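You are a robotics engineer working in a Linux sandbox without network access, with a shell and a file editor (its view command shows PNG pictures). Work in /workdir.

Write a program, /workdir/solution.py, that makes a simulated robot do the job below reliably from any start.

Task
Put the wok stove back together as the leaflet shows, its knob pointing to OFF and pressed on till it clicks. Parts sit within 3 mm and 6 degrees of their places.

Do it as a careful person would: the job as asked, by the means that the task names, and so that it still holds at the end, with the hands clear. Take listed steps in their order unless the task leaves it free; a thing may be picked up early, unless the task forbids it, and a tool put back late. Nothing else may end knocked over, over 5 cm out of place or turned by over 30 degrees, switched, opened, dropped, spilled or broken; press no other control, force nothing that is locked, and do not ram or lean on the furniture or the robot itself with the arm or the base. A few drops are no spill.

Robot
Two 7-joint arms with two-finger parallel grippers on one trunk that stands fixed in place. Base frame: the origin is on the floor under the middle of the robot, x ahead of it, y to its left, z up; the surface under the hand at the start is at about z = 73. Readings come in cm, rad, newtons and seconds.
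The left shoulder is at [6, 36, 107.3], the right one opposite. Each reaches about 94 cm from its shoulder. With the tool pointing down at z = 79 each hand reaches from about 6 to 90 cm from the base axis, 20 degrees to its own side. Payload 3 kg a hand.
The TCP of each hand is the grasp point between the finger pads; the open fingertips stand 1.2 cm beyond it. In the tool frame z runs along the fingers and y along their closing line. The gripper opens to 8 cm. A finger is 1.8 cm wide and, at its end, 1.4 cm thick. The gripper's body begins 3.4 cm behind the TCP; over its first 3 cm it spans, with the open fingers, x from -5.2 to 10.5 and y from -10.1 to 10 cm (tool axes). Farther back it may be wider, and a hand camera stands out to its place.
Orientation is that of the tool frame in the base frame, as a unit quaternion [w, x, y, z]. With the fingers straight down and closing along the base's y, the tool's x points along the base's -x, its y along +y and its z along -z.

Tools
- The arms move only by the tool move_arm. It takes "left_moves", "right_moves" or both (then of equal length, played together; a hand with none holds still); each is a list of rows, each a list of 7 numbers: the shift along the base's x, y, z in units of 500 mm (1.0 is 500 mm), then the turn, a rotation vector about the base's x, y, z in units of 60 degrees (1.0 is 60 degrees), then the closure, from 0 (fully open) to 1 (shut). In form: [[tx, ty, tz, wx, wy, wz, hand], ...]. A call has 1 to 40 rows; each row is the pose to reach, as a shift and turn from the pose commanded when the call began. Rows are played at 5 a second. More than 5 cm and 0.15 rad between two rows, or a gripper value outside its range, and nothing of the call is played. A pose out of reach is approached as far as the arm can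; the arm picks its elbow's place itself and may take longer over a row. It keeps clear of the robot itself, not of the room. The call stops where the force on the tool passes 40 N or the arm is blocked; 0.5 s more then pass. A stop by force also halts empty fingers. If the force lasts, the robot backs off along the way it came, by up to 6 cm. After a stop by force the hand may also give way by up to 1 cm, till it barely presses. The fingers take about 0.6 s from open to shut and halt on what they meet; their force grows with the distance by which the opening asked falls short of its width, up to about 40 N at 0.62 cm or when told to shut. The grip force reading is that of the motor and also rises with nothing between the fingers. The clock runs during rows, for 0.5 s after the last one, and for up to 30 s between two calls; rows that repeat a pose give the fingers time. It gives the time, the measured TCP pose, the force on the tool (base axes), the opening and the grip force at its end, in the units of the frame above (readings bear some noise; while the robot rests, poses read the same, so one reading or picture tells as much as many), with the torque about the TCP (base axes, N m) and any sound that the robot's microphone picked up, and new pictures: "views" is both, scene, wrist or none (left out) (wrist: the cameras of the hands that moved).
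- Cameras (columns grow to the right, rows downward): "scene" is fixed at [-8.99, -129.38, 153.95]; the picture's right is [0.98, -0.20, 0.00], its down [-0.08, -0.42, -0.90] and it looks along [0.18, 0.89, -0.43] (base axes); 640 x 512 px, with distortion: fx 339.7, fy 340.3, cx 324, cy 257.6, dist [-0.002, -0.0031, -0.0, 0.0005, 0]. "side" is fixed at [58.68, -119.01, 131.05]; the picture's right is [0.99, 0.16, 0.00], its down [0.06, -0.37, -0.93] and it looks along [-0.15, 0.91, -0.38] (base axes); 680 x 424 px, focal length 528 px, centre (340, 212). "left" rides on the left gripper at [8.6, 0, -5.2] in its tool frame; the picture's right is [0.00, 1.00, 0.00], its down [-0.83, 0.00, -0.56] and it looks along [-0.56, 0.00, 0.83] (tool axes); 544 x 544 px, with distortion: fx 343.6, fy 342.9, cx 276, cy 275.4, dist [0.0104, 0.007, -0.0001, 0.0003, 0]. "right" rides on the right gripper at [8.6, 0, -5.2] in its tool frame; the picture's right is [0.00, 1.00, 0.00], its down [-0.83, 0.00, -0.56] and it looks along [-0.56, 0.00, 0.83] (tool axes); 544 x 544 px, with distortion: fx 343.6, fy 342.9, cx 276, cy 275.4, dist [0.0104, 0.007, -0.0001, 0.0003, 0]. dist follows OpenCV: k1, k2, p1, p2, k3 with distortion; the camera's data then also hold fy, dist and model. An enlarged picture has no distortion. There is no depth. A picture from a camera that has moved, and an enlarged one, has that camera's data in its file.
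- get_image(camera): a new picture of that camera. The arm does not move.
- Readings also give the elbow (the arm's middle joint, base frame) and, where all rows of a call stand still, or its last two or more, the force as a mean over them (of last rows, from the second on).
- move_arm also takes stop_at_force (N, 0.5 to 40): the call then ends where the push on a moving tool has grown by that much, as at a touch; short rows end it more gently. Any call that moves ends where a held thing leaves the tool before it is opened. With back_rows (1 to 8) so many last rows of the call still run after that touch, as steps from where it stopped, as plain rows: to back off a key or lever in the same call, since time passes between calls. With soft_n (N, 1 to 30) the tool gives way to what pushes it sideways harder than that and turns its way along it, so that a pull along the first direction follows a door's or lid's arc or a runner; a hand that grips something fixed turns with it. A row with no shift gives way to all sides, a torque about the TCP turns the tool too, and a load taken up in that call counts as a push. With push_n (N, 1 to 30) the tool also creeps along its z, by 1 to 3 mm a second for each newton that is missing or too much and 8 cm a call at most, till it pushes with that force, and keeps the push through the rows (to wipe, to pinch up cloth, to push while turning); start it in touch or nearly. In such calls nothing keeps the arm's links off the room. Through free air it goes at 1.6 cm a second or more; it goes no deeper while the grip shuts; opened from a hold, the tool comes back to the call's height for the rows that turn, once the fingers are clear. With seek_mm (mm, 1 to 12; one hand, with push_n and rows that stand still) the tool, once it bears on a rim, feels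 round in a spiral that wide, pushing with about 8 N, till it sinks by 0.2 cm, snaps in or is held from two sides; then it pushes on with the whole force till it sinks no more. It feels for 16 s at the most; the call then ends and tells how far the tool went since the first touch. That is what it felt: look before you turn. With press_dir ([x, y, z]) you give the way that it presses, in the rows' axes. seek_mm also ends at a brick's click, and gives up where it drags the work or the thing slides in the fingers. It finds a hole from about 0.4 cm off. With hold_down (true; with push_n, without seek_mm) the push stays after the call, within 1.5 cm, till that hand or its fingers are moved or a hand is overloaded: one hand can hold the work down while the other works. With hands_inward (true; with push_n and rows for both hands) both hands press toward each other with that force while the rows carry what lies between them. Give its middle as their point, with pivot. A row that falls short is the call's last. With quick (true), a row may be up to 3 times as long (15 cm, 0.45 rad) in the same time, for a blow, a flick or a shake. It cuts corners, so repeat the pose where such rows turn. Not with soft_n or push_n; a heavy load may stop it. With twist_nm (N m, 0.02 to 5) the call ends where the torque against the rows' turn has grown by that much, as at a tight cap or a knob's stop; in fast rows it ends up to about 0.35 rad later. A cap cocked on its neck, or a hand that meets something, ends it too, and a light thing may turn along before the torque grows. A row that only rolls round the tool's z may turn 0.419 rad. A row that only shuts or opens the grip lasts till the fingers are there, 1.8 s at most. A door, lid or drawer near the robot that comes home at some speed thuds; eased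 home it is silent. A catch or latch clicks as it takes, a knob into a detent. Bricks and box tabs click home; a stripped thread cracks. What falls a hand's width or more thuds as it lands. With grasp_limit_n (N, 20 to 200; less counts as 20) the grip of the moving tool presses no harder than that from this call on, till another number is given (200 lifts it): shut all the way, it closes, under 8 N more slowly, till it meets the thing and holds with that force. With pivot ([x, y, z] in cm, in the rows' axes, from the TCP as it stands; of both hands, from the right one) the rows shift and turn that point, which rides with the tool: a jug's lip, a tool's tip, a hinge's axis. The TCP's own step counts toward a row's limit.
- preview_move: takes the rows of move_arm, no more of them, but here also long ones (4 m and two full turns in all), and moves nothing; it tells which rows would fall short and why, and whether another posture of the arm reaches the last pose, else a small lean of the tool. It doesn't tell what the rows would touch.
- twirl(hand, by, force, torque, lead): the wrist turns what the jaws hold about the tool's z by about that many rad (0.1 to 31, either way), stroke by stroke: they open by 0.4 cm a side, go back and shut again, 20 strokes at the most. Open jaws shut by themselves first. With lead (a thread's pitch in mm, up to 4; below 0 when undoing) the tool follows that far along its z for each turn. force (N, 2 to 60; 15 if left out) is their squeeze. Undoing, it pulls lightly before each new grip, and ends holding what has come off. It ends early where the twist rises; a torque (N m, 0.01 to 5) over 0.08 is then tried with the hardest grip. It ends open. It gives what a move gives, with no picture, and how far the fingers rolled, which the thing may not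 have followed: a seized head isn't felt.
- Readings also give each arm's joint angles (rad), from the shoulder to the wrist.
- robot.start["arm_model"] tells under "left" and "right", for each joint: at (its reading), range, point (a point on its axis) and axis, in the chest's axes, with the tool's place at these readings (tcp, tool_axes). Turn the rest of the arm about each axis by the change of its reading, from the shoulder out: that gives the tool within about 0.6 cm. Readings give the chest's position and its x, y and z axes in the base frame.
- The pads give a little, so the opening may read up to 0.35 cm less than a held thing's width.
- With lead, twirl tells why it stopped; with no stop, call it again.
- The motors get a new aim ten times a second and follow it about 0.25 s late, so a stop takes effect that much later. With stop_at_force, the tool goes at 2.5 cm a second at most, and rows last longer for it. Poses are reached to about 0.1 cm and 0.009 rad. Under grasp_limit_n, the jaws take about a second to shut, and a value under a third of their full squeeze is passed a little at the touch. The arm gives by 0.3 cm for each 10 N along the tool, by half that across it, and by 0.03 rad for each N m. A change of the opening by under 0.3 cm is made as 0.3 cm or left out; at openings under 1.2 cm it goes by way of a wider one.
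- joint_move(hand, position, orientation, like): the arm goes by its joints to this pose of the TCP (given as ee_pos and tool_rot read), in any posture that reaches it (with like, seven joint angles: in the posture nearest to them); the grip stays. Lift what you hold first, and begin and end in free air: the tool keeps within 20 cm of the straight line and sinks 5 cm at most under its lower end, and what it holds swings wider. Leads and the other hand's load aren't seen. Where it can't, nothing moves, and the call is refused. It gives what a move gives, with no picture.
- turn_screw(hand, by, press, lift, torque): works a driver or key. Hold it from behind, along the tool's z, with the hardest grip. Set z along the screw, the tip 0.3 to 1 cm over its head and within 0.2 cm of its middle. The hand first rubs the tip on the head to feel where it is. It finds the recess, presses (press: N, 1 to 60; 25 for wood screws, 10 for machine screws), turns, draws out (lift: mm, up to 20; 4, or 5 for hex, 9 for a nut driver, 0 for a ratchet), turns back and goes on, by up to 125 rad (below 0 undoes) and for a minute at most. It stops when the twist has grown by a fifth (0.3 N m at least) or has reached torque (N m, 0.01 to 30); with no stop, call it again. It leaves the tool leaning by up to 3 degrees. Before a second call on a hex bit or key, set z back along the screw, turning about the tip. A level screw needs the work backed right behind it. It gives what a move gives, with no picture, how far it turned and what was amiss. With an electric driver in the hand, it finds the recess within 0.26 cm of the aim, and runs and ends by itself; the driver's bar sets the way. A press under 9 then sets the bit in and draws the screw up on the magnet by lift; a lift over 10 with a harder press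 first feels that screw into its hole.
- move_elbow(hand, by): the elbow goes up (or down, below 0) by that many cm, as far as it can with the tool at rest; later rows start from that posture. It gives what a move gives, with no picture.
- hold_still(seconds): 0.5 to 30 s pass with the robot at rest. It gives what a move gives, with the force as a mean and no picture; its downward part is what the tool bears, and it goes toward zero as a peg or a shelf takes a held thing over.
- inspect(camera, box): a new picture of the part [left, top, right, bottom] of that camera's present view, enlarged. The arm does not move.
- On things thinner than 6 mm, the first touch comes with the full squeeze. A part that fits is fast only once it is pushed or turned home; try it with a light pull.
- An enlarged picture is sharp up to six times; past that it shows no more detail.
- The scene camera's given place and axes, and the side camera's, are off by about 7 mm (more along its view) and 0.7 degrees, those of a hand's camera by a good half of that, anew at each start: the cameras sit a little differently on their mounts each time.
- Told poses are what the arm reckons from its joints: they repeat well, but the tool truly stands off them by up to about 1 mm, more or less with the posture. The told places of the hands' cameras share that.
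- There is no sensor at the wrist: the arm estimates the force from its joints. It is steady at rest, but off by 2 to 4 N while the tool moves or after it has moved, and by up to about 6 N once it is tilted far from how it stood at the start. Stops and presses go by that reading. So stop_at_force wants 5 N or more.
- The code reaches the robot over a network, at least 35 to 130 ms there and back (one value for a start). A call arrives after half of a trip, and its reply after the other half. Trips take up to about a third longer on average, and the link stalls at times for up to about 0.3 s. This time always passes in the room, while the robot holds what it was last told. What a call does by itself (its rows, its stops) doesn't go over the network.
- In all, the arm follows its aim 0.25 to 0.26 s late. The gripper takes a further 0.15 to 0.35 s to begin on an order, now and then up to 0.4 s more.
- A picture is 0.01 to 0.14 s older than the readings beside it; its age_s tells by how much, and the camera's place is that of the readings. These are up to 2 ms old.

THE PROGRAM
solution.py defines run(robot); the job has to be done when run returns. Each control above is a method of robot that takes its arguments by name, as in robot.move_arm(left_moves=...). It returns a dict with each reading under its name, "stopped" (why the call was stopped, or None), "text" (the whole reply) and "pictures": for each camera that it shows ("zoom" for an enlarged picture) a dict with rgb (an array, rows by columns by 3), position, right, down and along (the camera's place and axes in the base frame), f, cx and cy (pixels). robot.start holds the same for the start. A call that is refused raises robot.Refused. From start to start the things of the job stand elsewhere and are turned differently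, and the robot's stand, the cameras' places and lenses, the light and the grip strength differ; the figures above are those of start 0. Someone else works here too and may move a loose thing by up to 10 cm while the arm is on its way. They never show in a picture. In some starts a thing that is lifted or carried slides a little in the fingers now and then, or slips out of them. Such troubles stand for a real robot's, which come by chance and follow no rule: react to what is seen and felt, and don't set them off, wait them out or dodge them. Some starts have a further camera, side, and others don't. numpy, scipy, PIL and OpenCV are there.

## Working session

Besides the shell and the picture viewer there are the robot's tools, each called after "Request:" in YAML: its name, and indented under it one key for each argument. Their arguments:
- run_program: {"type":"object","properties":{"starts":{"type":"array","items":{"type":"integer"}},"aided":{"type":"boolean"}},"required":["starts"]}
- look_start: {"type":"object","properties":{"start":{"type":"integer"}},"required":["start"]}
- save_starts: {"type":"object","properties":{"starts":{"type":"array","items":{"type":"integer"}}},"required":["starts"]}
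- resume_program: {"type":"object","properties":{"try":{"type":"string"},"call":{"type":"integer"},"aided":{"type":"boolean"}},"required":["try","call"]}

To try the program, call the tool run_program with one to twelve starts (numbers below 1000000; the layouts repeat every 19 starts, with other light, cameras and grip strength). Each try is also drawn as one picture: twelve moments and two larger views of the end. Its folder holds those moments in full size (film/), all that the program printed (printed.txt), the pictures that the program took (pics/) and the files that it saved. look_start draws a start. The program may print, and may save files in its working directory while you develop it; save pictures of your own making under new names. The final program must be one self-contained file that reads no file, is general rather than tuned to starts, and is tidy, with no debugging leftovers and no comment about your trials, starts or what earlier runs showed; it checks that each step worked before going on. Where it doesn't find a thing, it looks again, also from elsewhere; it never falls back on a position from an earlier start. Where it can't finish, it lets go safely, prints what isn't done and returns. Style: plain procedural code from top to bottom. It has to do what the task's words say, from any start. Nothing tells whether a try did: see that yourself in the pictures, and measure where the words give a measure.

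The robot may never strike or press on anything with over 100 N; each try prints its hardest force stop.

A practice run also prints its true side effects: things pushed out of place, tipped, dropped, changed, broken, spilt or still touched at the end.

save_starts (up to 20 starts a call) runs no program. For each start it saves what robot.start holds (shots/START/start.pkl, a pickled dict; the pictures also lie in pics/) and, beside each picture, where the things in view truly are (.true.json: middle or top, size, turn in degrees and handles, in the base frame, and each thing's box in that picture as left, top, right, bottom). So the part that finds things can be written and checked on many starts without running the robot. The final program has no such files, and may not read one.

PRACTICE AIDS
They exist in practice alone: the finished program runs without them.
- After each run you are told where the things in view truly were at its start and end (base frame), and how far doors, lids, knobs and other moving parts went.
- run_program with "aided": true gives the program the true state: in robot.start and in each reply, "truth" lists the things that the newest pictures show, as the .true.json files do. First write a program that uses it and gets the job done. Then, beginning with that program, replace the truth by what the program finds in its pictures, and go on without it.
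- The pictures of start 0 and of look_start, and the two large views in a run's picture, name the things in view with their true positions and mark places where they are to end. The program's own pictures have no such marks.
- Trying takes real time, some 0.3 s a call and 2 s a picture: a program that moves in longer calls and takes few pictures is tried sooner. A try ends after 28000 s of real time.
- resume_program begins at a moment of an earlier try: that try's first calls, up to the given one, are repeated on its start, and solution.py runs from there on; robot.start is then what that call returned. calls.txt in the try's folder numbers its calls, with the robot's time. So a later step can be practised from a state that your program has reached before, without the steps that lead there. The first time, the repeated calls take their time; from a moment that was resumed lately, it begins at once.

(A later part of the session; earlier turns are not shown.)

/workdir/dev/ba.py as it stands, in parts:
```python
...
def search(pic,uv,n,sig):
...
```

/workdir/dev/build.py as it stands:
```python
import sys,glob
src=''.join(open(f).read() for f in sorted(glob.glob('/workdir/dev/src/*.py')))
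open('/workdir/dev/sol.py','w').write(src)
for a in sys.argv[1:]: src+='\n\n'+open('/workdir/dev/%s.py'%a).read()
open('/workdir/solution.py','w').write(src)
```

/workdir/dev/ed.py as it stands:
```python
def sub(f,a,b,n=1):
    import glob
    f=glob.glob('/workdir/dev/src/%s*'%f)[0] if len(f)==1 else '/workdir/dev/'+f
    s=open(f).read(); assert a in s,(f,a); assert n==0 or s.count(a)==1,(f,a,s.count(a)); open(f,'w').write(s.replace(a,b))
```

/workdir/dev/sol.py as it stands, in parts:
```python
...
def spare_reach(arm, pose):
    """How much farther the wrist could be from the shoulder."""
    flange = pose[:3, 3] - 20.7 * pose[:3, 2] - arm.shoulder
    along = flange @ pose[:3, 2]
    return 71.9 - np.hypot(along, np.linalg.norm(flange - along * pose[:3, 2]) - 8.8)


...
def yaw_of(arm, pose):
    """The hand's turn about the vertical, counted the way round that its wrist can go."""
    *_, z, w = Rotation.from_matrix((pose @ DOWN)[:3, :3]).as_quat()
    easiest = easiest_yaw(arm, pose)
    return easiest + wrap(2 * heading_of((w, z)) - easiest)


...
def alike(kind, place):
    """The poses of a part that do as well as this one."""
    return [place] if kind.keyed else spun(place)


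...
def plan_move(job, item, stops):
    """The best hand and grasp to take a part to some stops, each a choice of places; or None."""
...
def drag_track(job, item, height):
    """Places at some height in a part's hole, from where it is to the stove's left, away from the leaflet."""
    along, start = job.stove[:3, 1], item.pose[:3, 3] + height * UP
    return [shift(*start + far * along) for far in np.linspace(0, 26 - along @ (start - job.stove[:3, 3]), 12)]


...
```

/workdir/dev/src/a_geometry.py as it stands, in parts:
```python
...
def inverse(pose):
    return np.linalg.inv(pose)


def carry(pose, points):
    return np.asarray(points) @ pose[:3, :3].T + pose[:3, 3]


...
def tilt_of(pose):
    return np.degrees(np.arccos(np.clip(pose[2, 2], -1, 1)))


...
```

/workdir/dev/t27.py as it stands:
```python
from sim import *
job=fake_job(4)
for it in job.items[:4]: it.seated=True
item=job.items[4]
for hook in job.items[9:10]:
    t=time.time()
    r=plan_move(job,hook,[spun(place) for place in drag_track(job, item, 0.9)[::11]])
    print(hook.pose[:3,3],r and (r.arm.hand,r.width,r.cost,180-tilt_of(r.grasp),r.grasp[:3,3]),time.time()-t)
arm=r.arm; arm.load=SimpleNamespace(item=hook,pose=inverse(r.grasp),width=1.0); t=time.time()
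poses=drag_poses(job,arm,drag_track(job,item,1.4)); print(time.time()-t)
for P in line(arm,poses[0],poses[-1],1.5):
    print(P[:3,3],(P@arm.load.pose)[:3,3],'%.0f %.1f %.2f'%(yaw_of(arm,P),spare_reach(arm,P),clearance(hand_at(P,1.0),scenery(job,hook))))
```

```bash
cd /workdir/dev && python3 - <<'E'
from ed import sub
sub('g','along, start = job.stove[:3, 1], item.pose','along, start = job.stove[:3, :3] @ [0.08, 1, 0], item.pose')
sub('g','26 - along @ (start - job.stove[:3, 3]), 12)]','26 - carry(inverse(job.stove), start)[1], 12)]')
open('t27.py','a').write('''
arm.load=None; item.pose=drag_track(job,item,0)[-1]
r=plan_move(job,item,[alike(item.kind,job.stove@item.seat)]); P=item.pose@r.grasp; print(r and (r.arm.hand,r.width,r.cost,180-tilt_of(r.grasp),r.grasp[:3,3],yaw_of(r.arm,P),spare_reach(r.arm,P)))
''')
E
python3 build.py debug && OMP_NUM_THREADS=1 python3 t27.py | awk 'NR<12||NR>20'; grep -n "" ../runs/030_start61/calls.txt | sed -n 255,260p | cut -c1-120
```

```text
[59.8 17.5 74.2] ('left', 1.0, np.float64(13.345019696267508), np.float64(39.99999999999997), array([-2. ,  0. ,  8.5])) 7.333754062652588
1.4770925045013428
[85.13 -2.15 82.9 ] [87.12 -2.34 74.4 ] -185 2.2 0.54
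[85.25 -0.72 82.9 ] [87.24 -0.87 74.4 ] -184 2.7 0.56
[85.37  0.71 82.9 ] [87.36  0.59 74.4 ] -183 3.1 0.74
[85.49  2.14 82.9 ] [87.48  2.05 74.4 ] -182 3.6 0.69
[85.6   3.57 82.9 ] [87.6   3.52 74.4 ] -181 4.0 0.22
[85.72  5.   82.9 ] [87.72  4.98 74.4 ] -180 4.4 0.50
[85.84  6.43 82.9 ] [87.84  6.44 74.4 ] -180 4.8 0.59
[85.96  7.86 82.9 ] [87.96  7.91 74.4 ] -179 5.2 0.72
[86.08  9.29 82.9 ] [88.08  9.37 74.4 ] -178 5.5 1.13
[87.27 23.59 82.9 ] [89.22 24.   74.4 ] -168 7.7 3.50
('left', 4.1, np.float64(17.456588731427587), np.float64(30.0), array([0.  , 0.  , 3.17]), np.float64(-7.105427357601002e-15), np.float64(3.418274156124795))
255:255 367.5 s inspect
256:256 369.1 s move_arm
257:257 369.2 s inspect
258:258 376.0 s move_arm
259:259 380.7 s move_arm
260:260 383.4 s move_arm
```

Request:
run_program:
  starts: [80]

```text
start 80: the program ran to its end; ended at 738 s after 456 calls; force stops 0; side effects: none; picture: runs/031_start80/film.png
truly, at the start (base frame, cm): drip pan middle [75.8, 33.9, 75.0], turned -172.0 degrees; burner base middle [77.8, -22.5, 76.5], turned -90.0 degrees; flame ring middle [77.8, -35.5, 74.9], turned -90.0 degrees; ring cap middle [60.4, -27.4, 74.9], turned -20.0 degrees; burner crown middle [87.0, -3.8, 74.3], turned -168.0 degrees; centre cap middle [48.8, -8.1, 74.0], turned -47.0 degrees; wok support middle [58.6, 34.0, 78.8], turned 0.0 degrees; wok support middle [58.6, 28.5, 78.8], turned 0.0 degrees; wok support middle [58.6, 23.0, 78.8], turned 0.0 degrees; wok support middle [58.6, 17.5, 78.8], turned 0.0 degrees; gas knob middle [47.0, -26.7, 74.2], turned 165.0 degrees; wok stove middle [67.9, -2.0, 78.6], turned -90.0 degrees; blue draining board middle [67.3, -2.0, 74.5], turned -90.0 degrees
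truly, at the end (base frame, cm): drip pan middle [69.2, -2.0, 82.0], turned -168.0 degrees; burner base middle [69.1, -2.0, 83.6], turned -94.0 degrees; flame ring middle [69.0, -2.0, 84.3], turned -91.0 degrees; ring cap middle [69.0, -2.0, 85.0], turned -16.0 degrees; burner crown middle [69.1, -2.0, 85.5], turned -147.0 degrees; centre cap middle [69.1, -2.0, 86.9], turned -46.0 degrees; wok support middle [75.5, 4.4, 85.8], turned 45.0 degrees; wok support middle [62.8, -8.4, 85.8], turned -135.0 degrees; wok support middle [75.5, -8.4, 85.8], turned -45.0 degrees; wok support middle [62.7, 4.4, 85.8], turned 135.0 degrees; gas knob middle [56.1, -2.0, 82.5], turned -89.0 degrees
```

```bash
cd /workdir; python3 dev/odd.py 031; grep -A32 "BEGIN drag_out" runs/031_start80/log.txt | cut -c1-170; ls runs/031_start80/d2[6-9]*
```

```text
== 031_start80 layout 4 [456 738s] cpu 101
   [184 299s] survey (64, -1, 0, -15)
   [187 302s]   measure burner crown [0.77] OK [86.93 -3.86 73.27] t1.2 h0.4 moved [ 0.88 -0.17 -0.97] 1.2deg
   [189 305s] plan burner crown None
   [189 305s] plan wok support left w1.0 cost 12.6 yaw -180 lean 40 [-2.   0.   8.5] reach 35.5 (5.9s)
   [194 325s] plan wok support left w1.0 cost 11.4 yaw -180 lean 40 [-2.   0.   8.5] reach 35.5 (5.3s)
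   [214 375s] END hook_and_drag None
   [230 400s] END set_aside None
   [230 400s] END drag_out None
   [230 400s] plan burner crown left w4.1 cost 16.8 yaw -180 lean 30 [0.   0.   3.17] reach 3.5 (1.1s)
   [233 406s] plan burner crown left w4.1 cost 16.6 yaw -180 lean 30 [0.   0.   3.17] reach 3.2 (0.9s)
   [294 489s] lower short -0.25 off [-0.03 -0.   -0.25] yaw -181 reach 9.7
   [341 560s]   measure wok support [0.84] OK [74.53  7.34 83.  ] t0.8 h44.6 moved [ 0.09  0.01 -1.99] 0.6deg
[189 305s] BEGIN drag_out
[189 305s] plan wok support left w1.0 cost 12.6 yaw -180 lean 40 [-2.   0.   8.5] reach 35.5 (5.9s)
[194 325s]   measure wok support [0.8] OK [59.88 23.09 74.24] t0.0 h-0.1 moved [ 0.01  0.06 -0.  ] 0.0deg
[194 325s] plan wok support left w1.0 cost 11.4 yaw -180 lean 40 [-2.   0.   8.5] reach 35.5 (5.3s)
[197 334s]   measure wok support [0.83] OK [59.89 23.11 74.24] t0.0 h-0.1 moved [ 0.01  0.02 -0.  ] 0.0deg
[201 342s] PICKED wok support 0.99
[201 342s] BEGIN hook_and_drag
[203 348s]   measure wok support [0.81] OK [87.17 -0.94 77.16] t0.5 h-6.4 moved [-0.06  0.07 -0.04] 0.5deg
[204 348s]   measure burner crown [0.85] OK [87.06 -3.71 73.06] t0.4 h0.1 moved [ 0.13  0.15 -0.21] 1.1deg
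[214 375s] END hook_and_drag None
[214 375s] BEGIN set_aside
[217 380s]   measure wok support [0.83] OK [59.87 25.88 78.01] t0.5 h0.0 moved [ 0.01 -0.09 -0.02] 0.5deg
[220 383s]   measure wok support [0.83] OK [59.94 25.97 77.06] t0.4 h0.0 moved [ 0.04  0.06 -0.01] 0.2deg
[226 394s] lower short -0.07 off [ 0.01 -0.   -0.07] yaw -180 reach 35.4
[230 400s] END set_aside None
[230 400s] END drag_out None
[230 400s] plan burner crown left w4.1 cost 16.8 yaw -180 lean 30 [0.   0.   3.17] reach 3.5 (1.1s)
[233 406s]   measure burner crown [0.82] OK [89.34 23.81 73.  ] t0.5 h-0.1 moved [ 0.12 -0.33 -0.06] 0.5deg
[233 406s] plan burner crown left w4.1 cost 16.6 yaw -180 lean 30 [0.   0.   3.17] reach 3.2 (0.9s)
[236 410s]   measure burner crown [0.82] OK [89.34 23.83 73.02] t0.7 h-0.1 moved [-0.    0.02  0.02] 0.2deg
[240 418s] PICKED burner crown 4.03
[243 423s]   measure burner crown [0.83] OK [69.05 -1.7  88.05] t0.1 h0.0 moved [0.03 0.15 0.06] 0.5deg
[244 423s]   stove 0.83 [69.16 -1.88 81.24] t0.0 h-0.1 moved [ 0.1   0.01 -0.  ]
[247 426s]   measure burner crown [0.8] OK [69.14 -1.88 87.02] t0.2 h0.0 moved [-0.02 -0.02 -0.04] 0.2deg
[248 426s]   stove 0.78 [69.17 -1.88 81.24] t0.0 h-0.1 moved [ 0.01  0.   -0.  ]
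[250 432s] lower short 0.03 off [-0.03 -0.01  0.03] yaw -180 reach 14.6
[255 438s]   measure burner crown [0.86] OK [69.15 -1.88 84.23] t0.2 h-0.0 moved [-0.01  0.01  0.08] 0.2deg
[255 438s] SEATED burner crown [-0.02 -0.01  0.01] t0.2 h0.1
[255 438s] plan centre cap left w4.7 cost 2.7 yaw -181 lean 10 [ 0.   -0.    2.09] reach 22.0 (2.1s)
[258 445s]   measure centre cap [0.86] OK [48.99 -7.95 73.23] t11.9 h-1.6 moved [-0.1   0.13  0.11] 0.0deg
[258 445s] plan centre cap left w4.7 cost 2.2 yaw -182 lean 10 [0.   0.   2.09] reach 22.2 (1.6s)
[261 450s]   measure centre cap [0.79] OK [49.   -7.96 73.24] t12.1 h-1.7 moved [ 0.   -0.    0.01] 0.2deg
[265 458s] PICKED centre cap 4.54
runs/031_start80/d261_centre_cap.jpg
runs/031_start80/d268_centre_cap.jpg
runs/031_start80/d269_stove.jpg
runs/031_start80/d272_centre_cap.jpg
runs/031_start80/d273_stove.jpg
runs/031_start80/d299_centre_cap.jpg
```

View /workdir/runs/031_start80/film.png

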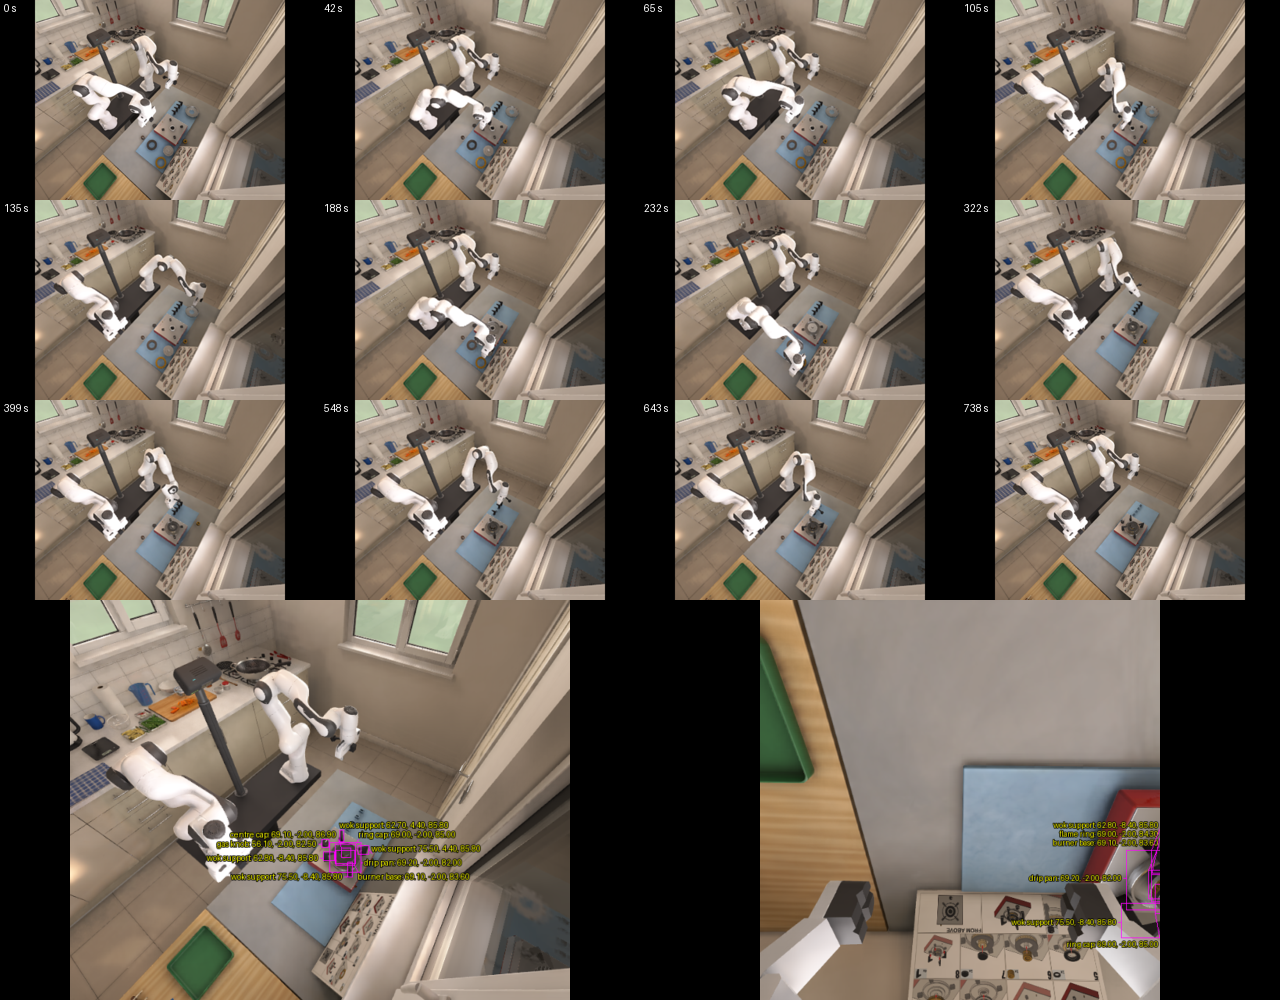

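Request:
run_program:
  starts: [83,84,85,86,87,88,89,90,91,92,93,94]

```text
start 83: the program ran to its end; ended at 676 s after 451 calls; force stops 0; side effects: none; picture: runs/032_start83/film.png
truly, at the start (base frame, cm): drip pan middle [81.6, 40.1, 75.0], turned 118.0 degrees; burner base middle [82.8, -17.5, 76.5], turned -90.0 degrees; flame ring middle [82.8, -30.5, 74.9], turned -90.0 degrees; ring cap middle [68.8, -30.5, 74.9], turned -90.0 degrees; burner crown middle [71.3, -17.5, 75.5], turned -90.0 degrees; centre cap middle [50.1, -16.6, 73.8], turned -161.0 degrees; wok support middle [63.6, 39.0, 78.8], turned 0.0 degrees; wok support middle [63.6, 33.5, 78.8], turned 0.0 degrees; wok support middle [63.6, 28.0, 78.8], turned 0.0 degrees; wok support middle [63.6, 22.5, 78.8], turned 0.0 degrees; gas knob middle [56.3, -26.0, 75.4], turned 23.0 degrees; wok stove middle [72.9, 3.0, 78.6], turned -90.0 degrees; blue draining board middle [72.3, 3.0, 74.5], turned -90.0 degrees; stove leaflet middle [99.3, -27.0, 86.3], turned -90.0 degrees
truly, at the end (base frame, cm): drip pan middle [74.0, 3.0, 82.0], turned 123.0 degrees; burner base middle [74.1, 3.0, 83.6], turned -91.0 degrees; flame ring middle [74.0, 3.1, 84.3], turned -88.0 degrees; ring cap middle [74.1, 3.1, 85.0], turned -89.0 degrees; burner crown middle [74.1, 3.0, 85.5], turned -91.0 degrees; centre cap middle [74.1, 3.1, 86.9], turned -167.0 degrees; wok support middle [67.8, -3.3, 85.8], turned -135.0 degrees; wok support middle [80.4, 9.4, 85.8], turned 45.0 degrees; wok support middle [67.7, 9.4, 85.8], turned 135.0 degrees; wok support middle [80.5, -3.3, 85.8], turned -45.0 degrees; gas knob middle [61.1, 3.0, 82.5], turned -90.0 degrees

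start 84: the program ran to its end; ended at 589 s after 402 calls; force stops 0; side effects: none; picture: runs/032_start84/film.png
truly, at the start (base frame, cm): drip pan middle [75.2, 35.0, 75.0], turned -49.0 degrees; burner base middle [77.8, -22.5, 76.5], turned -90.0 degrees; flame ring middle [77.8, -35.5, 74.9], turned -90.0 degrees; ring cap middle [63.8, -35.5, 74.9], turned -90.0 degrees; burner crown middle [66.6, -24.9, 75.5], turned -178.0 degrees; centre cap middle [45.6, -20.7, 73.8], turned 0.0 degrees; wok support middle [58.6, 34.0, 78.8], turned 0.0 degrees; wok support middle [58.6, 28.5, 78.8], turned 0.0 degrees; wok support middle [58.6, 23.0, 78.8], turned 0.0 degrees; wok support middle [58.6, 17.5, 78.8], turned 0.0 degrees; gas knob middle [54.0, -38.1, 75.4], turned -108.0 degrees; wok stove middle [67.9, -2.0, 78.6], turned -90.0 degrees; blue draining board middle [67.3, -2.0, 74.5], turned -90.0 degrees
truly, at the end (base frame, cm): drip pan middle [69.1, -2.0, 82.0], turned -51.0 degrees; burner base middle [69.1, -2.0, 83.6], turned -90.0 degrees; flame ring middle [69.0, -2.0, 84.3], turned -90.0 degrees; ring cap middle [69.0, -2.0, 85.0], turned -90.0 degrees; burner crown middle [69.0, -2.0, 85.5], turned -178.0 degrees; centre cap middle [69.1, -2.0, 86.9], turned 0.0 degrees; wok support middle [62.8, 4.4, 85.8], turned 135.0 degrees; wok support middle [62.8, -8.3, 85.8], turned -135.0 degrees; wok support middle [75.4, -8.3, 85.8], turned -46.0 degrees; wok support middle [75.4, 4.4, 85.8], turned 45.0 degrees; gas knob middle [56.1, -2.0, 82.5], turned -89.0 degrees

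start 85: the program ran to its end; ended at 646 s after 398 calls; force stops 0; side effects: none; picture: runs/032_start85/film.png
truly, at the start (base frame, cm): drip pan middle [73.2, 37.6, 75.0], turned 14.0 degrees; burner base middle [77.8, -12.5, 76.5], turned -90.0 degrees; flame ring middle [76.0, -27.4, 74.9], turned -4.0 degrees; ring cap middle [63.8, -25.5, 74.9], turned -90.0 degrees; burner crown middle [66.3, -12.5, 75.5], turned -90.0 degrees; centre cap middle [52.5, -10.4, 75.0], turned -32.0 degrees; wok support middle [58.6, 44.0, 78.8], turned 0.0 degrees; wok support middle [58.6, 38.5, 78.8], turned 0.0 degrees; wok support middle [58.6, 33.0, 78.8], turned 0.0 degrees; wok support middle [58.6, 27.5, 78.8], turned 0.0 degrees; gas knob middle [45.3, -18.6, 74.2], turned -124.0 degrees; wok stove middle [67.9, 8.0, 78.6], turned -90.0 degrees; stove leaflet middle [94.3, -22.0, 86.3], turned -90.0 degrees; blue draining board middle [67.3, 8.0, 74.5], turned -90.0 degrees
truly, at the end (base frame, cm): drip pan middle [69.2, 8.0, 82.0], turned 37.0 degrees; burner base middle [69.1, 8.0, 83.6], turned -89.0 degrees; flame ring middle [69.1, 8.1, 84.3], turned -3.0 degrees; ring cap middle [69.1, 8.2, 85.0], turned -89.0 degrees; burner crown middle [69.1, 8.0, 85.5], turned -104.0 degrees; centre cap middle [56.9, -14.0, 75.0], turned 93.0 degrees; wok support middle [58.6, 44.0, 78.8], turned 0.0 degrees; wok support middle [58.6, 38.5, 78.8], turned 0.0 degrees; wok support middle [58.6, 33.0, 78.8], turned 0.0 degrees; wok support middle [58.6, 27.5, 78.8], turned 0.0 degrees; gas knob middle [45.3, -18.6, 74.2], turned -124.0 degrees; green tray middle [42.3, -68.5, 74.5], turned -90.0 degrees
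Not done: the centre cap was not found

start 86: the program ran to its end; ended at 596 s after 404 calls; force stops 0; side effects: none; picture: runs/032_start86/film.png
truly, at the start (base frame, cm): drip pan middle [83.3, 33.9, 75.0], turned 151.0 degrees; burner base middle [82.8, -17.5, 76.5], turned -90.0 degrees; flame ring middle [82.8, -30.5, 74.9], turned -90.0 degrees; ring cap middle [68.8, -30.5, 74.9], turned -90.0 degrees; burner crown middle [71.3, -17.5, 75.5], turned -90.0 degrees; centre cap middle [64.0, -14.1, 75.0], turned -4.0 degrees; wok support middle [63.6, 39.0, 78.8], turned 0.0 degrees; wok support middle [63.6, 33.5, 78.8], turned 0.0 degrees; wok support middle [63.6, 28.0, 78.8], turned 0.0 degrees; wok support middle [63.6, 22.5, 78.8], turned 0.0 degrees; gas knob middle [54.0, -34.9, 74.9], turned -99.0 degrees; wok stove middle [72.9, 3.0, 78.6], turned -90.0 degrees
truly, at the end (base frame, cm): drip pan middle [74.1, 3.0, 82.0], turned 152.0 degrees; burner base middle [74.1, 2.9, 83.6], turned -90.0 degrees; flame ring middle [74.1, 3.0, 84.3], turned -90.0 degrees; ring cap middle [74.1, 3.1, 85.0], turned -89.0 degrees; burner crown middle [74.0, 2.9, 85.5], turned -90.0 degrees; centre cap middle [74.1, 2.9, 86.9], turned -4.0 degrees; wok support middle [67.7, 9.3, 85.8], turned 134.0 degrees; wok support middle [80.5, 9.4, 85.8], turned 45.0 degrees; wok support middle [67.8, -3.4, 85.8], turned -135.0 degrees; wok support middle [80.5, -3.4, 85.8], turned -45.0 degrees; gas knob middle [61.1, 3.0, 82.5], turned -90.0 degrees

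start 87: the program ran to its end; ended at 703 s after 448 calls; force stops 0; side effects: none; picture: runs/032_start87/film.png
truly, at the start (base frame, cm): drip pan middle [80.9, 41.5, 75.0], turned 93.0 degrees; burner base middle [77.8, -12.5, 76.5], turned -90.0 degrees; flame ring middle [76.5, -28.0, 74.9], turned 9.0 degrees; ring cap middle [61.5, -25.5, 74.9], turned -113.0 degrees; burner crown middle [66.3, -12.5, 75.5], turned -90.0 degrees; centre cap middle [54.3, -13.8, 75.0], turned -88.0 degrees; wok support middle [58.6, 44.0, 78.8], turned 0.0 degrees; wok support middle [58.6, 38.5, 78.8], turned 0.0 degrees; wok support middle [58.6, 33.0, 78.8], turned 0.0 degrees; wok support middle [58.6, 27.5, 78.8], turned 0.0 degrees; gas knob middle [48.2, -28.1, 74.2], turned 139.0 degrees; wok stove middle [67.9, 8.0, 78.6], turned -90.0 degrees; blue draining board middle [67.3, 8.0, 74.5], turned -90.0 degrees
truly, at the end (base frame, cm): drip pan middle [69.2, 8.0, 82.0], turned 93.0 degrees; burner base middle [69.1, 8.0, 83.6], turned -90.0 degrees; flame ring middle [69.1, 8.1, 84.3], turned 11.0 degrees; ring cap middle [69.0, 8.1, 85.0], turned -113.0 degrees; burner crown middle [69.1, 8.0, 85.5], turned -91.0 degrees; centre cap middle [69.1, 8.1, 86.9], turned -89.0 degrees; wok support middle [62.7, 14.4, 85.8], turned 134.0 degrees; wok support middle [75.4, 14.4, 85.8], turned 45.0 degrees; wok support middle [75.4, 1.7, 85.8], turned -45.0 degrees; wok support middle [62.8, 1.7, 85.8], turned -135.0 degrees; gas knob middle [56.1, 8.0, 82.5], turned -90.0 degrees; green tray middle [42.3, -68.5, 74.5], turned -90.0 degrees

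start 88: the program ran to its end; ended at 273 s after 150 calls; force stops 0; side effects: none; picture: runs/032_start88/film.png
truly, at the start (base frame, cm): drip pan middle [84.0, 24.2, 75.0], turned 45.0 degrees; burner base middle [77.8, -22.5, 76.5], turned -90.0 degrees; flame ring middle [77.8, -35.5, 74.9], turned -90.0 degrees; ring cap middle [62.3, -43.8, 74.5], turned -77.0 degrees; burner crown middle [66.3, -22.5, 75.5], turned -90.0 degrees; centre cap middle [49.1, -24.7, 74.0], turned -151.0 degrees; wok support middle [58.6, 34.0, 78.8], turned 0.0 degrees; wok support middle [58.6, 28.5, 78.8], turned 0.0 degrees; wok support middle [58.6, 23.0, 78.8], turned 0.0 degrees; wok support middle [58.6, 17.5, 78.8], turned 0.0 degrees; gas knob middle [59.0, -32.8, 75.4], turned 43.0 degrees; wok stove middle [67.9, -2.0, 78.6], turned -90.0 degrees; blue draining board middle [67.3, -2.0, 74.5], turned -90.0 degrees; stove leaflet middle [94.3, -32.0, 86.3], turned -90.0 degrees
truly, at the end (base frame, cm): drip pan middle [69.1, -2.0, 82.0], turned 48.0 degrees; burner base middle [76.3, -18.0, 78.7], turned -91.0 degrees; flame ring middle [77.8, -35.5, 74.9], turned -90.0 degrees; ring cap middle [62.3, -43.8, 74.5], turned -77.0 degrees; burner crown middle [66.3, -22.5, 75.5], turned -90.0 degrees; centre cap middle [49.1, -24.7, 74.0], turned -151.0 degrees; wok support middle [58.6, 34.0, 78.8], turned 0.0 degrees; wok support middle [58.6, 28.5, 78.8], turned 0.0 degrees; wok support middle [58.6, 23.0, 78.8], turned 0.0 degrees; wok support middle [58.6, 17.5, 78.8], turned 0.0 degrees; gas knob middle [59.0, -32.8, 75.4], turned 43.0 degrees
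Not done: the burner base was not found

start 89: the program ran to its end; ended at 639 s after 428 calls; force stops 0; side effects: none; picture: runs/032_start89/film.png
truly, at the start (base frame, cm): drip pan middle [88.1, 38.6, 75.0], turned 3.0 degrees; burner base middle [82.8, -12.5, 76.5], turned -90.0 degrees; flame ring middle [82.8, -25.5, 74.9], turned -90.0 degrees; ring cap middle [68.8, -32.5, 74.8], turned -12.0 degrees; burner crown middle [73.6, -13.5, 75.5], turned 17.0 degrees; centre cap middle [53.7, 7.1, 74.0], turned -59.0 degrees; wok support middle [63.6, 44.0, 78.8], turned 0.0 degrees; wok support middle [63.6, 38.5, 78.8], turned 0.0 degrees; wok support middle [63.6, 33.0, 78.8], turned 0.0 degrees; wok support middle [63.6, 27.5, 78.8], turned 0.0 degrees; gas knob middle [63.2, -22.0, 75.4], turned 68.0 degrees; wok stove middle [72.9, 8.0, 78.6], turned -90.0 degrees
truly, at the end (base frame, cm): drip pan middle [74.2, 8.0, 82.0], turned 4.0 degrees; burner base middle [74.1, 8.0, 83.6], turned -90.0 degrees; flame ring middle [74.0, 8.0, 84.3], turned -120.0 degrees; ring cap middle [74.2, 7.9, 85.0], turned 16.0 degrees; burner crown middle [74.1, 8.0, 85.5], turned -13.0 degrees; centre cap middle [74.1, 8.0, 86.9], turned -58.0 degrees; wok support middle [67.7, 14.4, 85.8], turned 135.0 degrees; wok support middle [80.5, 1.7, 85.8], turned -45.0 degrees; wok support middle [67.7, 1.7, 85.8], turned -135.0 degrees; wok support middle [80.4, 14.4, 85.8], turned 45.0 degrees; gas knob middle [61.1, 8.0, 82.5], turned -90.0 degrees; green tray middle [47.3, -68.5, 74.5], turned -90.0 degrees

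start 90: the program ran to its end; ended at 618 s after 409 calls; force stops 0; side effects: none; picture: runs/032_start90/film.png
truly, at the start (base frame, cm): drip pan middle [76.8, 33.9, 75.0], turned -122.0 degrees; burner base middle [77.8, -22.5, 76.5], turned -90.0 degrees; flame ring middle [77.8, -35.5, 74.9], turned -90.0 degrees; ring cap middle [63.8, -35.5, 74.9], turned -90.0 degrees; burner crown middle [66.3, -22.5, 75.5], turned -90.0 degrees; centre cap middle [49.0, -6.6, 74.0], turned -88.0 degrees; wok support middle [58.6, 34.0, 78.8], turned 0.0 degrees; wok support middle [58.6, 28.5, 78.8], turned 0.0 degrees; wok support middle [58.6, 23.0, 78.8], turned 0.0 degrees; wok support middle [58.6, 17.5, 78.8], turned 0.0 degrees; gas knob middle [46.6, -28.6, 74.2], turned 144.0 degrees; wok stove middle [67.9, -2.0, 78.6], turned -90.0 degrees; blue draining board middle [67.3, -2.0, 74.5], turned -90.0 degrees
truly, at the end (base frame, cm): drip pan middle [69.1, -1.9, 82.0], turned -122.0 degrees; burner base middle [69.1, -1.9, 83.6], turned -90.0 degrees; flame ring middle [69.1, -1.9, 84.3], turned -90.0 degrees; ring cap middle [69.1, -1.9, 85.0], turned -90.0 degrees; burner crown middle [69.1, -2.0, 85.5], turned -90.0 degrees; centre cap middle [69.1, -1.9, 86.9], turned -72.0 degrees; wok support middle [62.7, 4.4, 85.8], turned 135.0 degrees; wok support middle [62.8, -8.3, 85.8], turned -135.0 degrees; wok support middle [75.5, -8.3, 85.8], turned -45.0 degrees; wok support middle [75.5, 4.3, 85.8], turned 45.0 degrees; gas knob middle [56.1, -2.0, 82.5], turned -90.0 degrees

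start 91: the program ran to its end; ended at 715 s after 461 calls; force stops 0; side effects: none; picture: runs/032_start91/film.png
truly, at the start (base frame, cm): drip pan middle [85.2, 23.5, 74.9], turned -159.0 degrees; burner base middle [77.8, -22.5, 76.5], turned -90.0 degrees; flame ring middle [76.3, -37.4, 74.9], turned 150.0 degrees; ring cap middle [60.2, -43.2, 74.6], turned -26.0 degrees; burner crown middle [68.1, -20.7, 75.5], turned -179.0 degrees; centre cap middle [48.8, 6.8, 74.0], turned 43.0 degrees; wok support middle [58.6, 34.0, 78.8], turned 0.0 degrees; wok support middle [58.6, 28.5, 78.8], turned 0.0 degrees; wok support middle [58.6, 23.0, 78.8], turned 0.0 degrees; wok support middle [58.6, 17.5, 78.8], turned 0.0 degrees; gas knob middle [54.3, -26.6, 75.4], turned -81.0 degrees; wok stove middle [67.9, -2.0, 78.6], turned -90.0 degrees; stove leaflet middle [94.3, -32.0, 86.3], turned -90.0 degrees; blue draining board middle [67.3, -2.0, 74.5], turned -90.0 degrees
truly, at the end (base frame, cm): drip pan middle [69.1, -2.0, 82.0], turned -157.0 degrees; burner base middle [69.1, -1.9, 83.6], turned -89.0 degrees; flame ring middle [69.1, -2.0, 84.3], turned 151.0 degrees; ring cap middle [69.1, -1.9, 85.0], turned -27.0 degrees; burner crown middle [69.1, -1.9, 85.5], turned -179.0 degrees; centre cap middle [69.0, -1.9, 86.9], turned 42.0 degrees; wok support middle [62.8, 4.4, 85.8], turned 135.0 degrees; wok support middle [62.8, -8.3, 85.8], turned -135.0 degrees; wok support middle [75.4, 4.4, 85.8], turned 45.0 degrees; wok support middle [75.5, -8.3, 85.8], turned -45.0 degrees; gas knob middle [56.1, -2.0, 82.5], turned -91.0 degrees

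start 92: the program ran to its end; ended at 394 s after 223 calls; force stops 0; side effects: none; picture: runs/032_start92/film.png
truly, at the start (base frame, cm): drip pan middle [81.2, 24.0, 75.0], turned 47.0 degrees; burner base middle [77.8, -22.5, 76.5], turned -90.0 degrees; flame ring middle [77.0, -40.8, 74.9], turned 79.0 degrees; ring cap middle [61.3, -43.3, 74.6], turned 21.0 degrees; burner crown middle [66.3, -22.5, 75.5], turned -90.0 degrees; centre cap middle [49.2, -25.0, 74.4], turned 92.0 degrees; wok support middle [58.6, 34.0, 78.8], turned 0.0 degrees; wok support middle [58.6, 28.5, 78.8], turned 0.0 degrees; wok support middle [58.6, 23.0, 78.8], turned 0.0 degrees; wok support middle [58.6, 17.5, 78.8], turned 0.0 degrees; gas knob middle [57.0, -31.0, 75.4], turned 60.0 degrees; wok stove middle [67.9, -2.0, 78.6], turned -90.0 degrees; blue draining board middle [67.3, -2.0, 74.5], turned -90.0 degrees; stove leaflet middle [94.9, -33.2, 86.3], turned -90.0 degrees
truly, at the end (base frame, cm): drip pan middle [69.1, -2.0, 82.0], turned 46.0 degrees; burner base middle [69.1, -2.0, 83.6], turned -90.0 degrees; flame ring middle [69.1, -2.0, 84.3], turned 83.0 degrees; ring cap middle [69.9, -3.1, 85.7], turned 22.0 degrees; burner crown middle [66.3, -22.5, 75.5], turned -90.0 degrees; centre cap middle [49.2, -25.0, 74.4], turned 92.0 degrees; wok support middle [58.6, 34.0, 78.8], turned 0.0 degrees; wok support middle [58.6, 28.5, 78.8], turned 0.0 degrees; wok support middle [58.6, 23.0, 78.8], turned 0.0 degrees; wok support middle [58.6, 17.5, 78.8], turned 0.0 degrees; gas knob middle [57.0, -31.0, 75.4], turned 60.0 degrees
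Not done: the ring cap was not found

start 93: the program ran to its end; ended at 593 s after 394 calls; force stops 0; side effects: none; picture: runs/032_start93/film.png
truly, at the start (base frame, cm): drip pan middle [78.0, 34.6, 75.0], turned -22.0 degrees; burner base middle [77.8, -17.5, 76.5], turned -90.0 degrees; flame ring middle [77.8, -30.5, 74.9], turned -90.0 degrees; ring cap middle [63.8, -30.5, 74.9], turned -90.0 degrees; burner crown middle [67.8, -14.9, 75.5], turned 151.0 degrees; centre cap middle [53.8, -18.7, 75.0], turned -47.0 degrees; wok support middle [58.6, 39.0, 78.8], turned 0.0 degrees; wok support middle [58.6, 33.5, 78.8], turned 0.0 degrees; wok support middle [58.6, 28.0, 78.8], turned 0.0 degrees; wok support middle [58.6, 22.5, 78.8], turned 0.0 degrees; gas knob middle [54.0, -33.6, 75.4], turned 27.0 degrees; wok stove middle [67.9, 3.0, 78.6], turned -90.0 degrees; stove leaflet middle [94.3, -27.0, 86.3], turned -90.0 degrees; blue draining board middle [67.3, 3.0, 74.5], turned -90.0 degrees
truly, at the end (base frame, cm): drip pan middle [69.2, 3.0, 82.0], turned -20.0 degrees; burner base middle [69.1, 3.0, 83.6], turned -89.0 degrees; flame ring middle [69.0, 3.0, 84.3], turned -89.0 degrees; ring cap middle [69.1, 2.9, 85.0], turned -91.0 degrees; burner crown middle [69.1, 3.0, 85.5], turned 136.0 degrees; centre cap middle [69.1, 3.0, 86.9], turned -47.0 degrees; wok support middle [75.5, -3.3, 85.8], turned -45.0 degrees; wok support middle [75.4, 9.4, 85.8], turned 45.0 degrees; wok support middle [62.8, -3.3, 85.8], turned -135.0 degrees; wok support middle [62.7, 9.5, 85.8], turned 135.0 degrees; gas knob middle [56.1, 3.0, 82.5], turned -89.0 degrees

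start 94: the program ran to its end; ended at 622 s after 414 calls; force stops 0; side effects: none; picture: runs/032_start94/film.png
truly, at the start (base frame, cm): drip pan middle [77.6, 35.3, 75.0], turned -50.0 degrees; burner base middle [77.8, -22.5, 76.5], turned -90.0 degrees; flame ring middle [76.4, -42.7, 74.8], turned 175.0 degrees; ring cap middle [63.8, -35.5, 74.9], turned -90.0 degrees; burner crown middle [66.3, -22.5, 75.5], turned -90.0 degrees; centre cap middle [53.3, -21.8, 75.0], turned -11.0 degrees; wok support middle [58.6, 34.0, 78.8], turned 0.0 degrees; wok support middle [58.6, 28.5, 78.8], turned 0.0 degrees; wok support middle [58.6, 23.0, 78.8], turned 0.0 degrees; wok support middle [58.6, 17.5, 78.8], turned 0.0 degrees; gas knob middle [48.2, -32.0, 74.2], turned 165.0 degrees; wok stove middle [67.9, -2.0, 78.6], turned -90.0 degrees; blue draining board middle [67.3, -2.0, 74.5], turned -90.0 degrees
truly, at the end (base frame, cm): drip pan middle [69.1, -2.0, 82.0], turned -52.0 degrees; burner base middle [69.1, -2.0, 83.6], turned -90.0 degrees; flame ring middle [69.0, -2.0, 84.3], turned 176.0 degrees; ring cap middle [69.0, -2.0, 85.0], turned -90.0 degrees; burner crown middle [69.0, -2.0, 85.5], turned -91.0 degrees; centre cap middle [69.1, -2.0, 86.9], turned -11.0 degrees; wok support middle [75.5, -8.3, 85.8], turned -45.0 degrees; wok support middle [62.8, -8.3, 85.8], turned -135.0 degrees; wok support middle [62.7, 4.4, 85.8], turned 135.0 degrees; wok support middle [75.4, 4.4, 85.8], turned 45.0 degrees; gas knob middle [56.1, -2.0, 82.5], turned -90.0 degrees
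```

```bash
cd /workdir; python3 dev/odd.py 032 | grep -v "survey\| NO " | cut -c1-165
```

```text
== 032_start83 layout 7 [451 676s] cpu 75
   [80 139s]   measure drip pan [0.67] OK [74.66  2.95 84.19] t3.0 h1.5 moved [ 0.49 -0.   -0.6 ] 3.1deg
   [145 229s] STOP row 7 (right hand): the held thing left the tool; the commanded pose is now the measured one {'right': [1.6, -1.1, -0.8]}
   [145 229s] SOUND heard thud
   [145 229s] DROPPED at [ 77.14 -15.17  90.67] t179.8 h-143.7 picked at [ 80.58 -26.8   76.12]
   [185 289s] PICK FAILED ring cap None
   [317 482s] STOP row 9 (left hand): force {'left': [-0.7, -0.6, 0.5]}
   [318 486s] STOP row 5 (left hand): it sank and bears again, or is held from two sides; the commanded pose is now the measured one {'left': [0.4, -0.4, 1.5]}
== 032_start84 layout 8 [402 589s] cpu 65
   [390 573s] STOP row 13 (right hand): force {'right': [-1.2, 2.2, 4.4]}
== 032_start85 layout 9 [398 646s] cpu 136
   Not done: the centre cap was not found
   [79 138s] STOP row 4 (left hand): the held thing left the tool; the commanded pose is now the measured one {'left': [0.2, 0.8, 0.1]}
   [79 138s] DROPPED at [74.47 41.6  86.71] t179.5 h165.9 picked at [75.03 45.24 76.09]
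   [204 324s] PICK FAILED burner crown None
   [207 328s] PICK FAILED burner crown None
   [250 393s] STOP row 6 (right hand): the held thing left the tool; the commanded pose is now the measured one {'right': [-0.1, -1.3, -0.2]}
   [250 393s] SOUND heard thud
   [250 393s] DROPPED at [57.27 -5.07 89.09] t179.6 h-150.0 picked at [ 52.45 -10.41  75.84]
   [254 398s]   measure centre cap [0.47, 0.51] OK [ 56.94 -13.8   73.61] t0.3 h-0.3 moved [ 0.35 -0.19 -0.64] 0.3deg
   [256 398s]   measure centre cap [0.25, 0.55] OK [ 45.87 -19.8   70.11] t42.5 h10.0 moved [ 0.51 -2.09 -2.94] 42.5deg
   [260 408s]   measure centre cap [0.5, 0.51] OK [ 56.67 -13.91  73.77] t0.9 h-0.4 moved [ 0.39 -0.52 -0.49] 0.9deg
   [272 428s]   measure centre cap [0.48, 0.5] OK [ 57.18 -13.78  74.62] t5.1 h-0.2 moved [-0.08  0.17  0.36] 5.1deg
   [275 434s]   measure centre cap [0.5, 0.56] OK [ 56.86 -13.89  73.68] t0.2 h-0.4 moved [-0.32 -0.11 -0.94] 4.9deg
   [275 434s] PICK FAILED centre cap None
   [285 448s]   measure centre cap [0.49, 0.49] OK [ 56.89 -13.76  73.92] t7.1 h-1.6 moved [ 0.3  -0.15 -0.34] 7.1deg
   [288 456s] PICK FAILED centre cap None
   [303 480s]   measure centre cap [0.51, 0.52] OK [ 56.67 -13.93  73.79] t0.9 h-0.6 moved [ 0.4  -0.54 -0.46] 0.9deg
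   [307 491s] PICK FAILED centre cap None
   [316 501s]   measure centre cap [0.45, 0.52] OK [ 56.9  -13.8   73.58] t0.4 h-0.3 moved [ 0.32 -0.2  -0.68] 0.4deg
   [321 511s]   measure centre cap [0.48, 0.51] OK [ 56.69 -13.91  73.77] t0.1 h0.1 moved [ 0.42 -0.52 -0.49] 0.1deg
   [325 522s] PICK FAILED centre cap None
   [328 526s]   measure centre cap [0.5, 0.5] OK [ 56.93 -13.77  73.63] t0.5 h0.4 moved [ 0.08  0.34 -0.63] 0.5deg
   [339 543s]   measure centre cap [0.53, 0.54] OK [ 56.67 -13.89  73.82] t0.4 h-0.5 moved [ 0.39 -0.5  -0.44] 0.4deg
   [343 554s] PICK FAILED centre cap None
   [346 558s]   measure centre cap [0.51, 0.51] OK [ 56.94 -13.77  73.65] t0.6 h0.3 moved [ 0.1   0.34 -0.61] 0.6deg
   [354 564s]   measure centre cap [0.2, 0.55] OK [ 45.77 -19.93  69.99] t43.2 h6.7 moved [ 0.41 -2.22 -3.07] 43.2deg
   [358 575s]   measure centre cap [0.5, 0.52] OK [ 56.7  -13.95  73.72] t0.1 h0.3 moved [ 0.43 -0.56 -0.53] 0.1deg
   [365 588s]   measure centre cap [0.42, 0.55] OK [93.21 -4.95 72.26] t43.2 h8.4 moved [-1.18  0.31 -0.8 ] 43.2deg
   !! no snap
== 032_start86 layout 10 [404 596s] cpu 72
   [252 370s] lower short -0.20 off [ 0.02 -0.04 -0.2 ] yaw 75 reach 6.8
   [387 572s]   stove 0.53 [74.09  3.14 81.31] t0.0 h0.4 moved [-0.18  0.27 -0.  ]
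== 032_start87 layout 11 [448 703s] cpu 96
   [136 228s] OPENING CHANGED 1.58 1.52 [68.9   3.81 88.7 ] t179.9 h180.0
   [252 376s] lower short -0.20 off [ 0.04  0.02 -0.2 ] yaw 75 reach 3.9
   [389 599s]   measure wok support [0.65] OK [59.31 13.41 83.23] t5.0 h135.1 moved [-0.43  0.33 -1.85] 5.0deg
   [393 604s]   measure wok support [0.81] OK [60.01 12.92 83.65] t4.5 h135.6 moved [ 0.22 -0.19 -0.41] 4.5deg
== 032_start88 layout 12 [150 273s] cpu 48
   Not done: the burner base was not found
   [114 191s] STOP row 5 (right hand): the held thing left the tool; the commanded pose is now the measured one {'right': [1.8, -3.4, -2.1]}
   [114 191s] DROPPED at [ 74.14 -14.22  89.16] t179.6 h-179.9 picked at [ 77.72 -22.45  78.46]
   !! no snap
== 032_start89 layout 13 [428 640s] cpu 80
   [80 129s] PICK FAILED drip pan None
   [408 605s]   stove 0.50 [74.02  7.81 81.19] t0.0 h-0.0 moved [-0.07 -0.17  0.  ]
   [414 612s] STOP row 8 (right hand): force {'right': [1.4, -1.4, 0.3]}
   [415 620s] STOP row 5 (right hand): it sank and bears again, or is held from two sides; the commanded pose is now the measured one {'right': [-0.4, -0.9, 2.6]}
== 032_start90 layout 14 [409 618s] cpu 77
   [112 183s]   stove 0.54 [68.99 -1.96 81.24] t0.0 h0.2 moved [-0.2  -0.03 -0.  ]
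   [233 364s] STOP row 8 (right hand): force {'right': [0.8, 0.4, -0.3]}
== 032_start91 layout 15 [461 715s] cpu 89
   [381 591s]   measure wok support [0.36, 0.58] OK [59.26 34.69 73.02] t0.0 h2.6 moved [ 0.49 -1.21 -0.  ] 0.0deg
== 032_start92 layout 16 [223 394s] cpu 69
   Not done: the ring cap was not found
   [137 223s] PICK FAILED flame ring None
   [181 299s] STOP row 18 (right hand): the held thing left the tool; the commanded pose is now the measured one {'right': [0.6, 0.4, 0.0]}
   [181 299s] DROPPED at [65.55  0.12 89.12] t179.6 h-120.7 picked at [ 57.71 -41.65  76.02]
   !! no snap
== 032_start93 layout 17 [394 592s] cpu 71
   [262 397s]   measure wok support [0.73] OK [74.5  -6.11 83.81] t0.4 h-44.9 moved [ 0.07 -0.   -1.19] 0.6deg
== 032_start94 layout 18 [414 622s] cpu 81
   [189 299s] STOP row 3 (right hand): the held thing left the tool; the commanded pose is now the measured one {'right': [0.3, -1.5, -0.9]}
   [189 299s] DROPPED at [ 66.33 -22.5   89.06] t179.7 h-105.0 picked at [ 66.28 -22.48  77.14]
```

```bash
cd /workdir && python3 - <<'E'
import glob,re,os,collections,numpy as np
ev=collections.defaultdict(list); picks=collections.Counter(); per=[]
for d in sorted(glob.glob('runs/0*')):
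    n=int(d[5:8])
    if n not in(16,23,27,29,30,31,32): continue
    L=(open(d+'/printed.txt').read()+(open(d+'/log.txt').read() if os.path.exists(d+'/log.txt') else '')).split('\n')
    held=None; mine=[]
    for l in L:
        m=re.search(r'PICKED (\w+ \w+)',l)
        if m: held=m.group(1); picks[held]+=1; continue
        if held and ('left the tool' in l or 'DROPPED' in l): ev[held].append('DROP'); mine.append(held[-5:]+':D'); held=None
        if 'SEATED' in l or 'END set_aside' in l: held=None
        if held and ' measure '+held in l:
            z=float(re.search(r'moved \[(.*?)\]',l).group(1).split()[2])
            if z<-0.27: ev[held].append(z); mine.append('%s:%.1f'%(held[-5:],z))
    if mine: per.append((d[14:],mine))
for k in picks: print(k,picks[k],ev[k])
print(per)
E
```

```text
drip pan 47 [-0.41, 'DROP', -0.33, -0.6, 'DROP']
burner base 45 ['DROP']
flame ring 46 ['DROP', 'DROP', -0.46]
ring cap 44 [-0.58, 'DROP', -0.32]
burner crown 43 ['DROP', 'DROP']
centre cap 41 ['DROP', 'DROP']
wok support 162 [-0.77, -0.55, -0.28, -0.51, -1.36, -1.47, -0.41, -1.99, -1.85, -0.41, -1.19]
gas knob 36 [-1.2]
[('40', ['p pan:-0.4']), ('46', [' ring:D']), ('47', ['crown:D', 'e cap:D']), ('54', ['g cap:-0.6']), ('55', ['p pan:D', 'pport:-0.8', 'pport:-0.6']), ('58', ['pport:-0.3']), ('69', [' knob:-1.2']), ('81', ['pport:-0.5', 'pport:-1.4']), ('61', ['p pan:-0.3', 'pport:-1.5', 'pport:-0.4']), ('80', ['pport:-2.0']), ('83', ['p pan:-0.6', ' ring:D']), ('85', ['p pan:D', 'e cap:D']), ('87', [' ring:-0.5', 'pport:-1.9', 'pport:-0.4']), ('88', [' base:D']), ('92', ['g cap:D']), ('93', ['g cap:-0.3', 'pport:-1.2']), ('94', ['crown:D'])]
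```

```bash
cd /workdir; ls runs/032_start88/pics | sed -n '/^11[5-9]\|^12/p' | tr '\n' ' '; echo; ls runs/032_start92/pics | sed -n '/^18[2-9]\|^19/p'| tr '\n' ' '; echo; ls runs/032_start85/pics | sed -n '/^25/p'| tr '\n' ' '; cat dev/mont.py
```

```text
125_zoom.json 125_zoom.png 
185_zoom.json 185_zoom.png 186_zoom.json 186_zoom.png 189_zoom.json 189_zoom.png 190_zoom.json 190_zoom.png 
251_zoom.json 251_zoom.png 259_zoom.json 259_zoom.png import sys
from PIL import Image, ImageDraw
def mont(out,files,cols=3,size=544,rot=180):
    ims=[Image.open(f).convert('RGB').rotate(rot) for f in files]
    rows=(len(ims)+cols-1)//cols
    M=Image.new('RGB',(cols*size,rows*size))
    for k,im in enumerate(ims):
        s=size/max(im.size); im=im.resize((int(im.width*s),int(im.height*s)),Image.LANCZOS)
        ImageDraw.Draw(im).text((3,3),'/'.join(files[k].split('/')[-2:]),fill=(255,255,0))
        M.paste(im,((k%cols)*size,(k//cols)*size))
    M.save(out)
if __name__=='__main__':
    mont(sys.argv[1],sys.argv[5:],int(sys.argv[2]),int(sys.argv[3]),int(sys.argv[4]))
```

```bash
cd /workdir && ls runs/032_start88/pics | tail -12 | tr '\n' ' '; python3 dev/mont.py /tmp/a.png 3 430 180 runs/032_start88/pics/125_zoom.png runs/032_start92/pics/185_zoom.png runs/032_start85/pics/251_zoom.png runs/032_start85/d275_centre_cap.jpg $(ls runs/031_start80/pics/*zoom.png | awk -F/ '{n=$4+0; if(n>=233&&n<=237)print}' | tail -1) $(ls runs/031_start80/d1[1-4]*flame* | sed -n 2p)
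```

```text
166_zoom.json 166_zoom.png 170_zoom.json 170_zoom.png 172_zoom.json 172_zoom.png 173_zoom.json 173_zoom.png 175_zoom.json 175_zoom.png 177_zoom.json 177_zoom.png 
```

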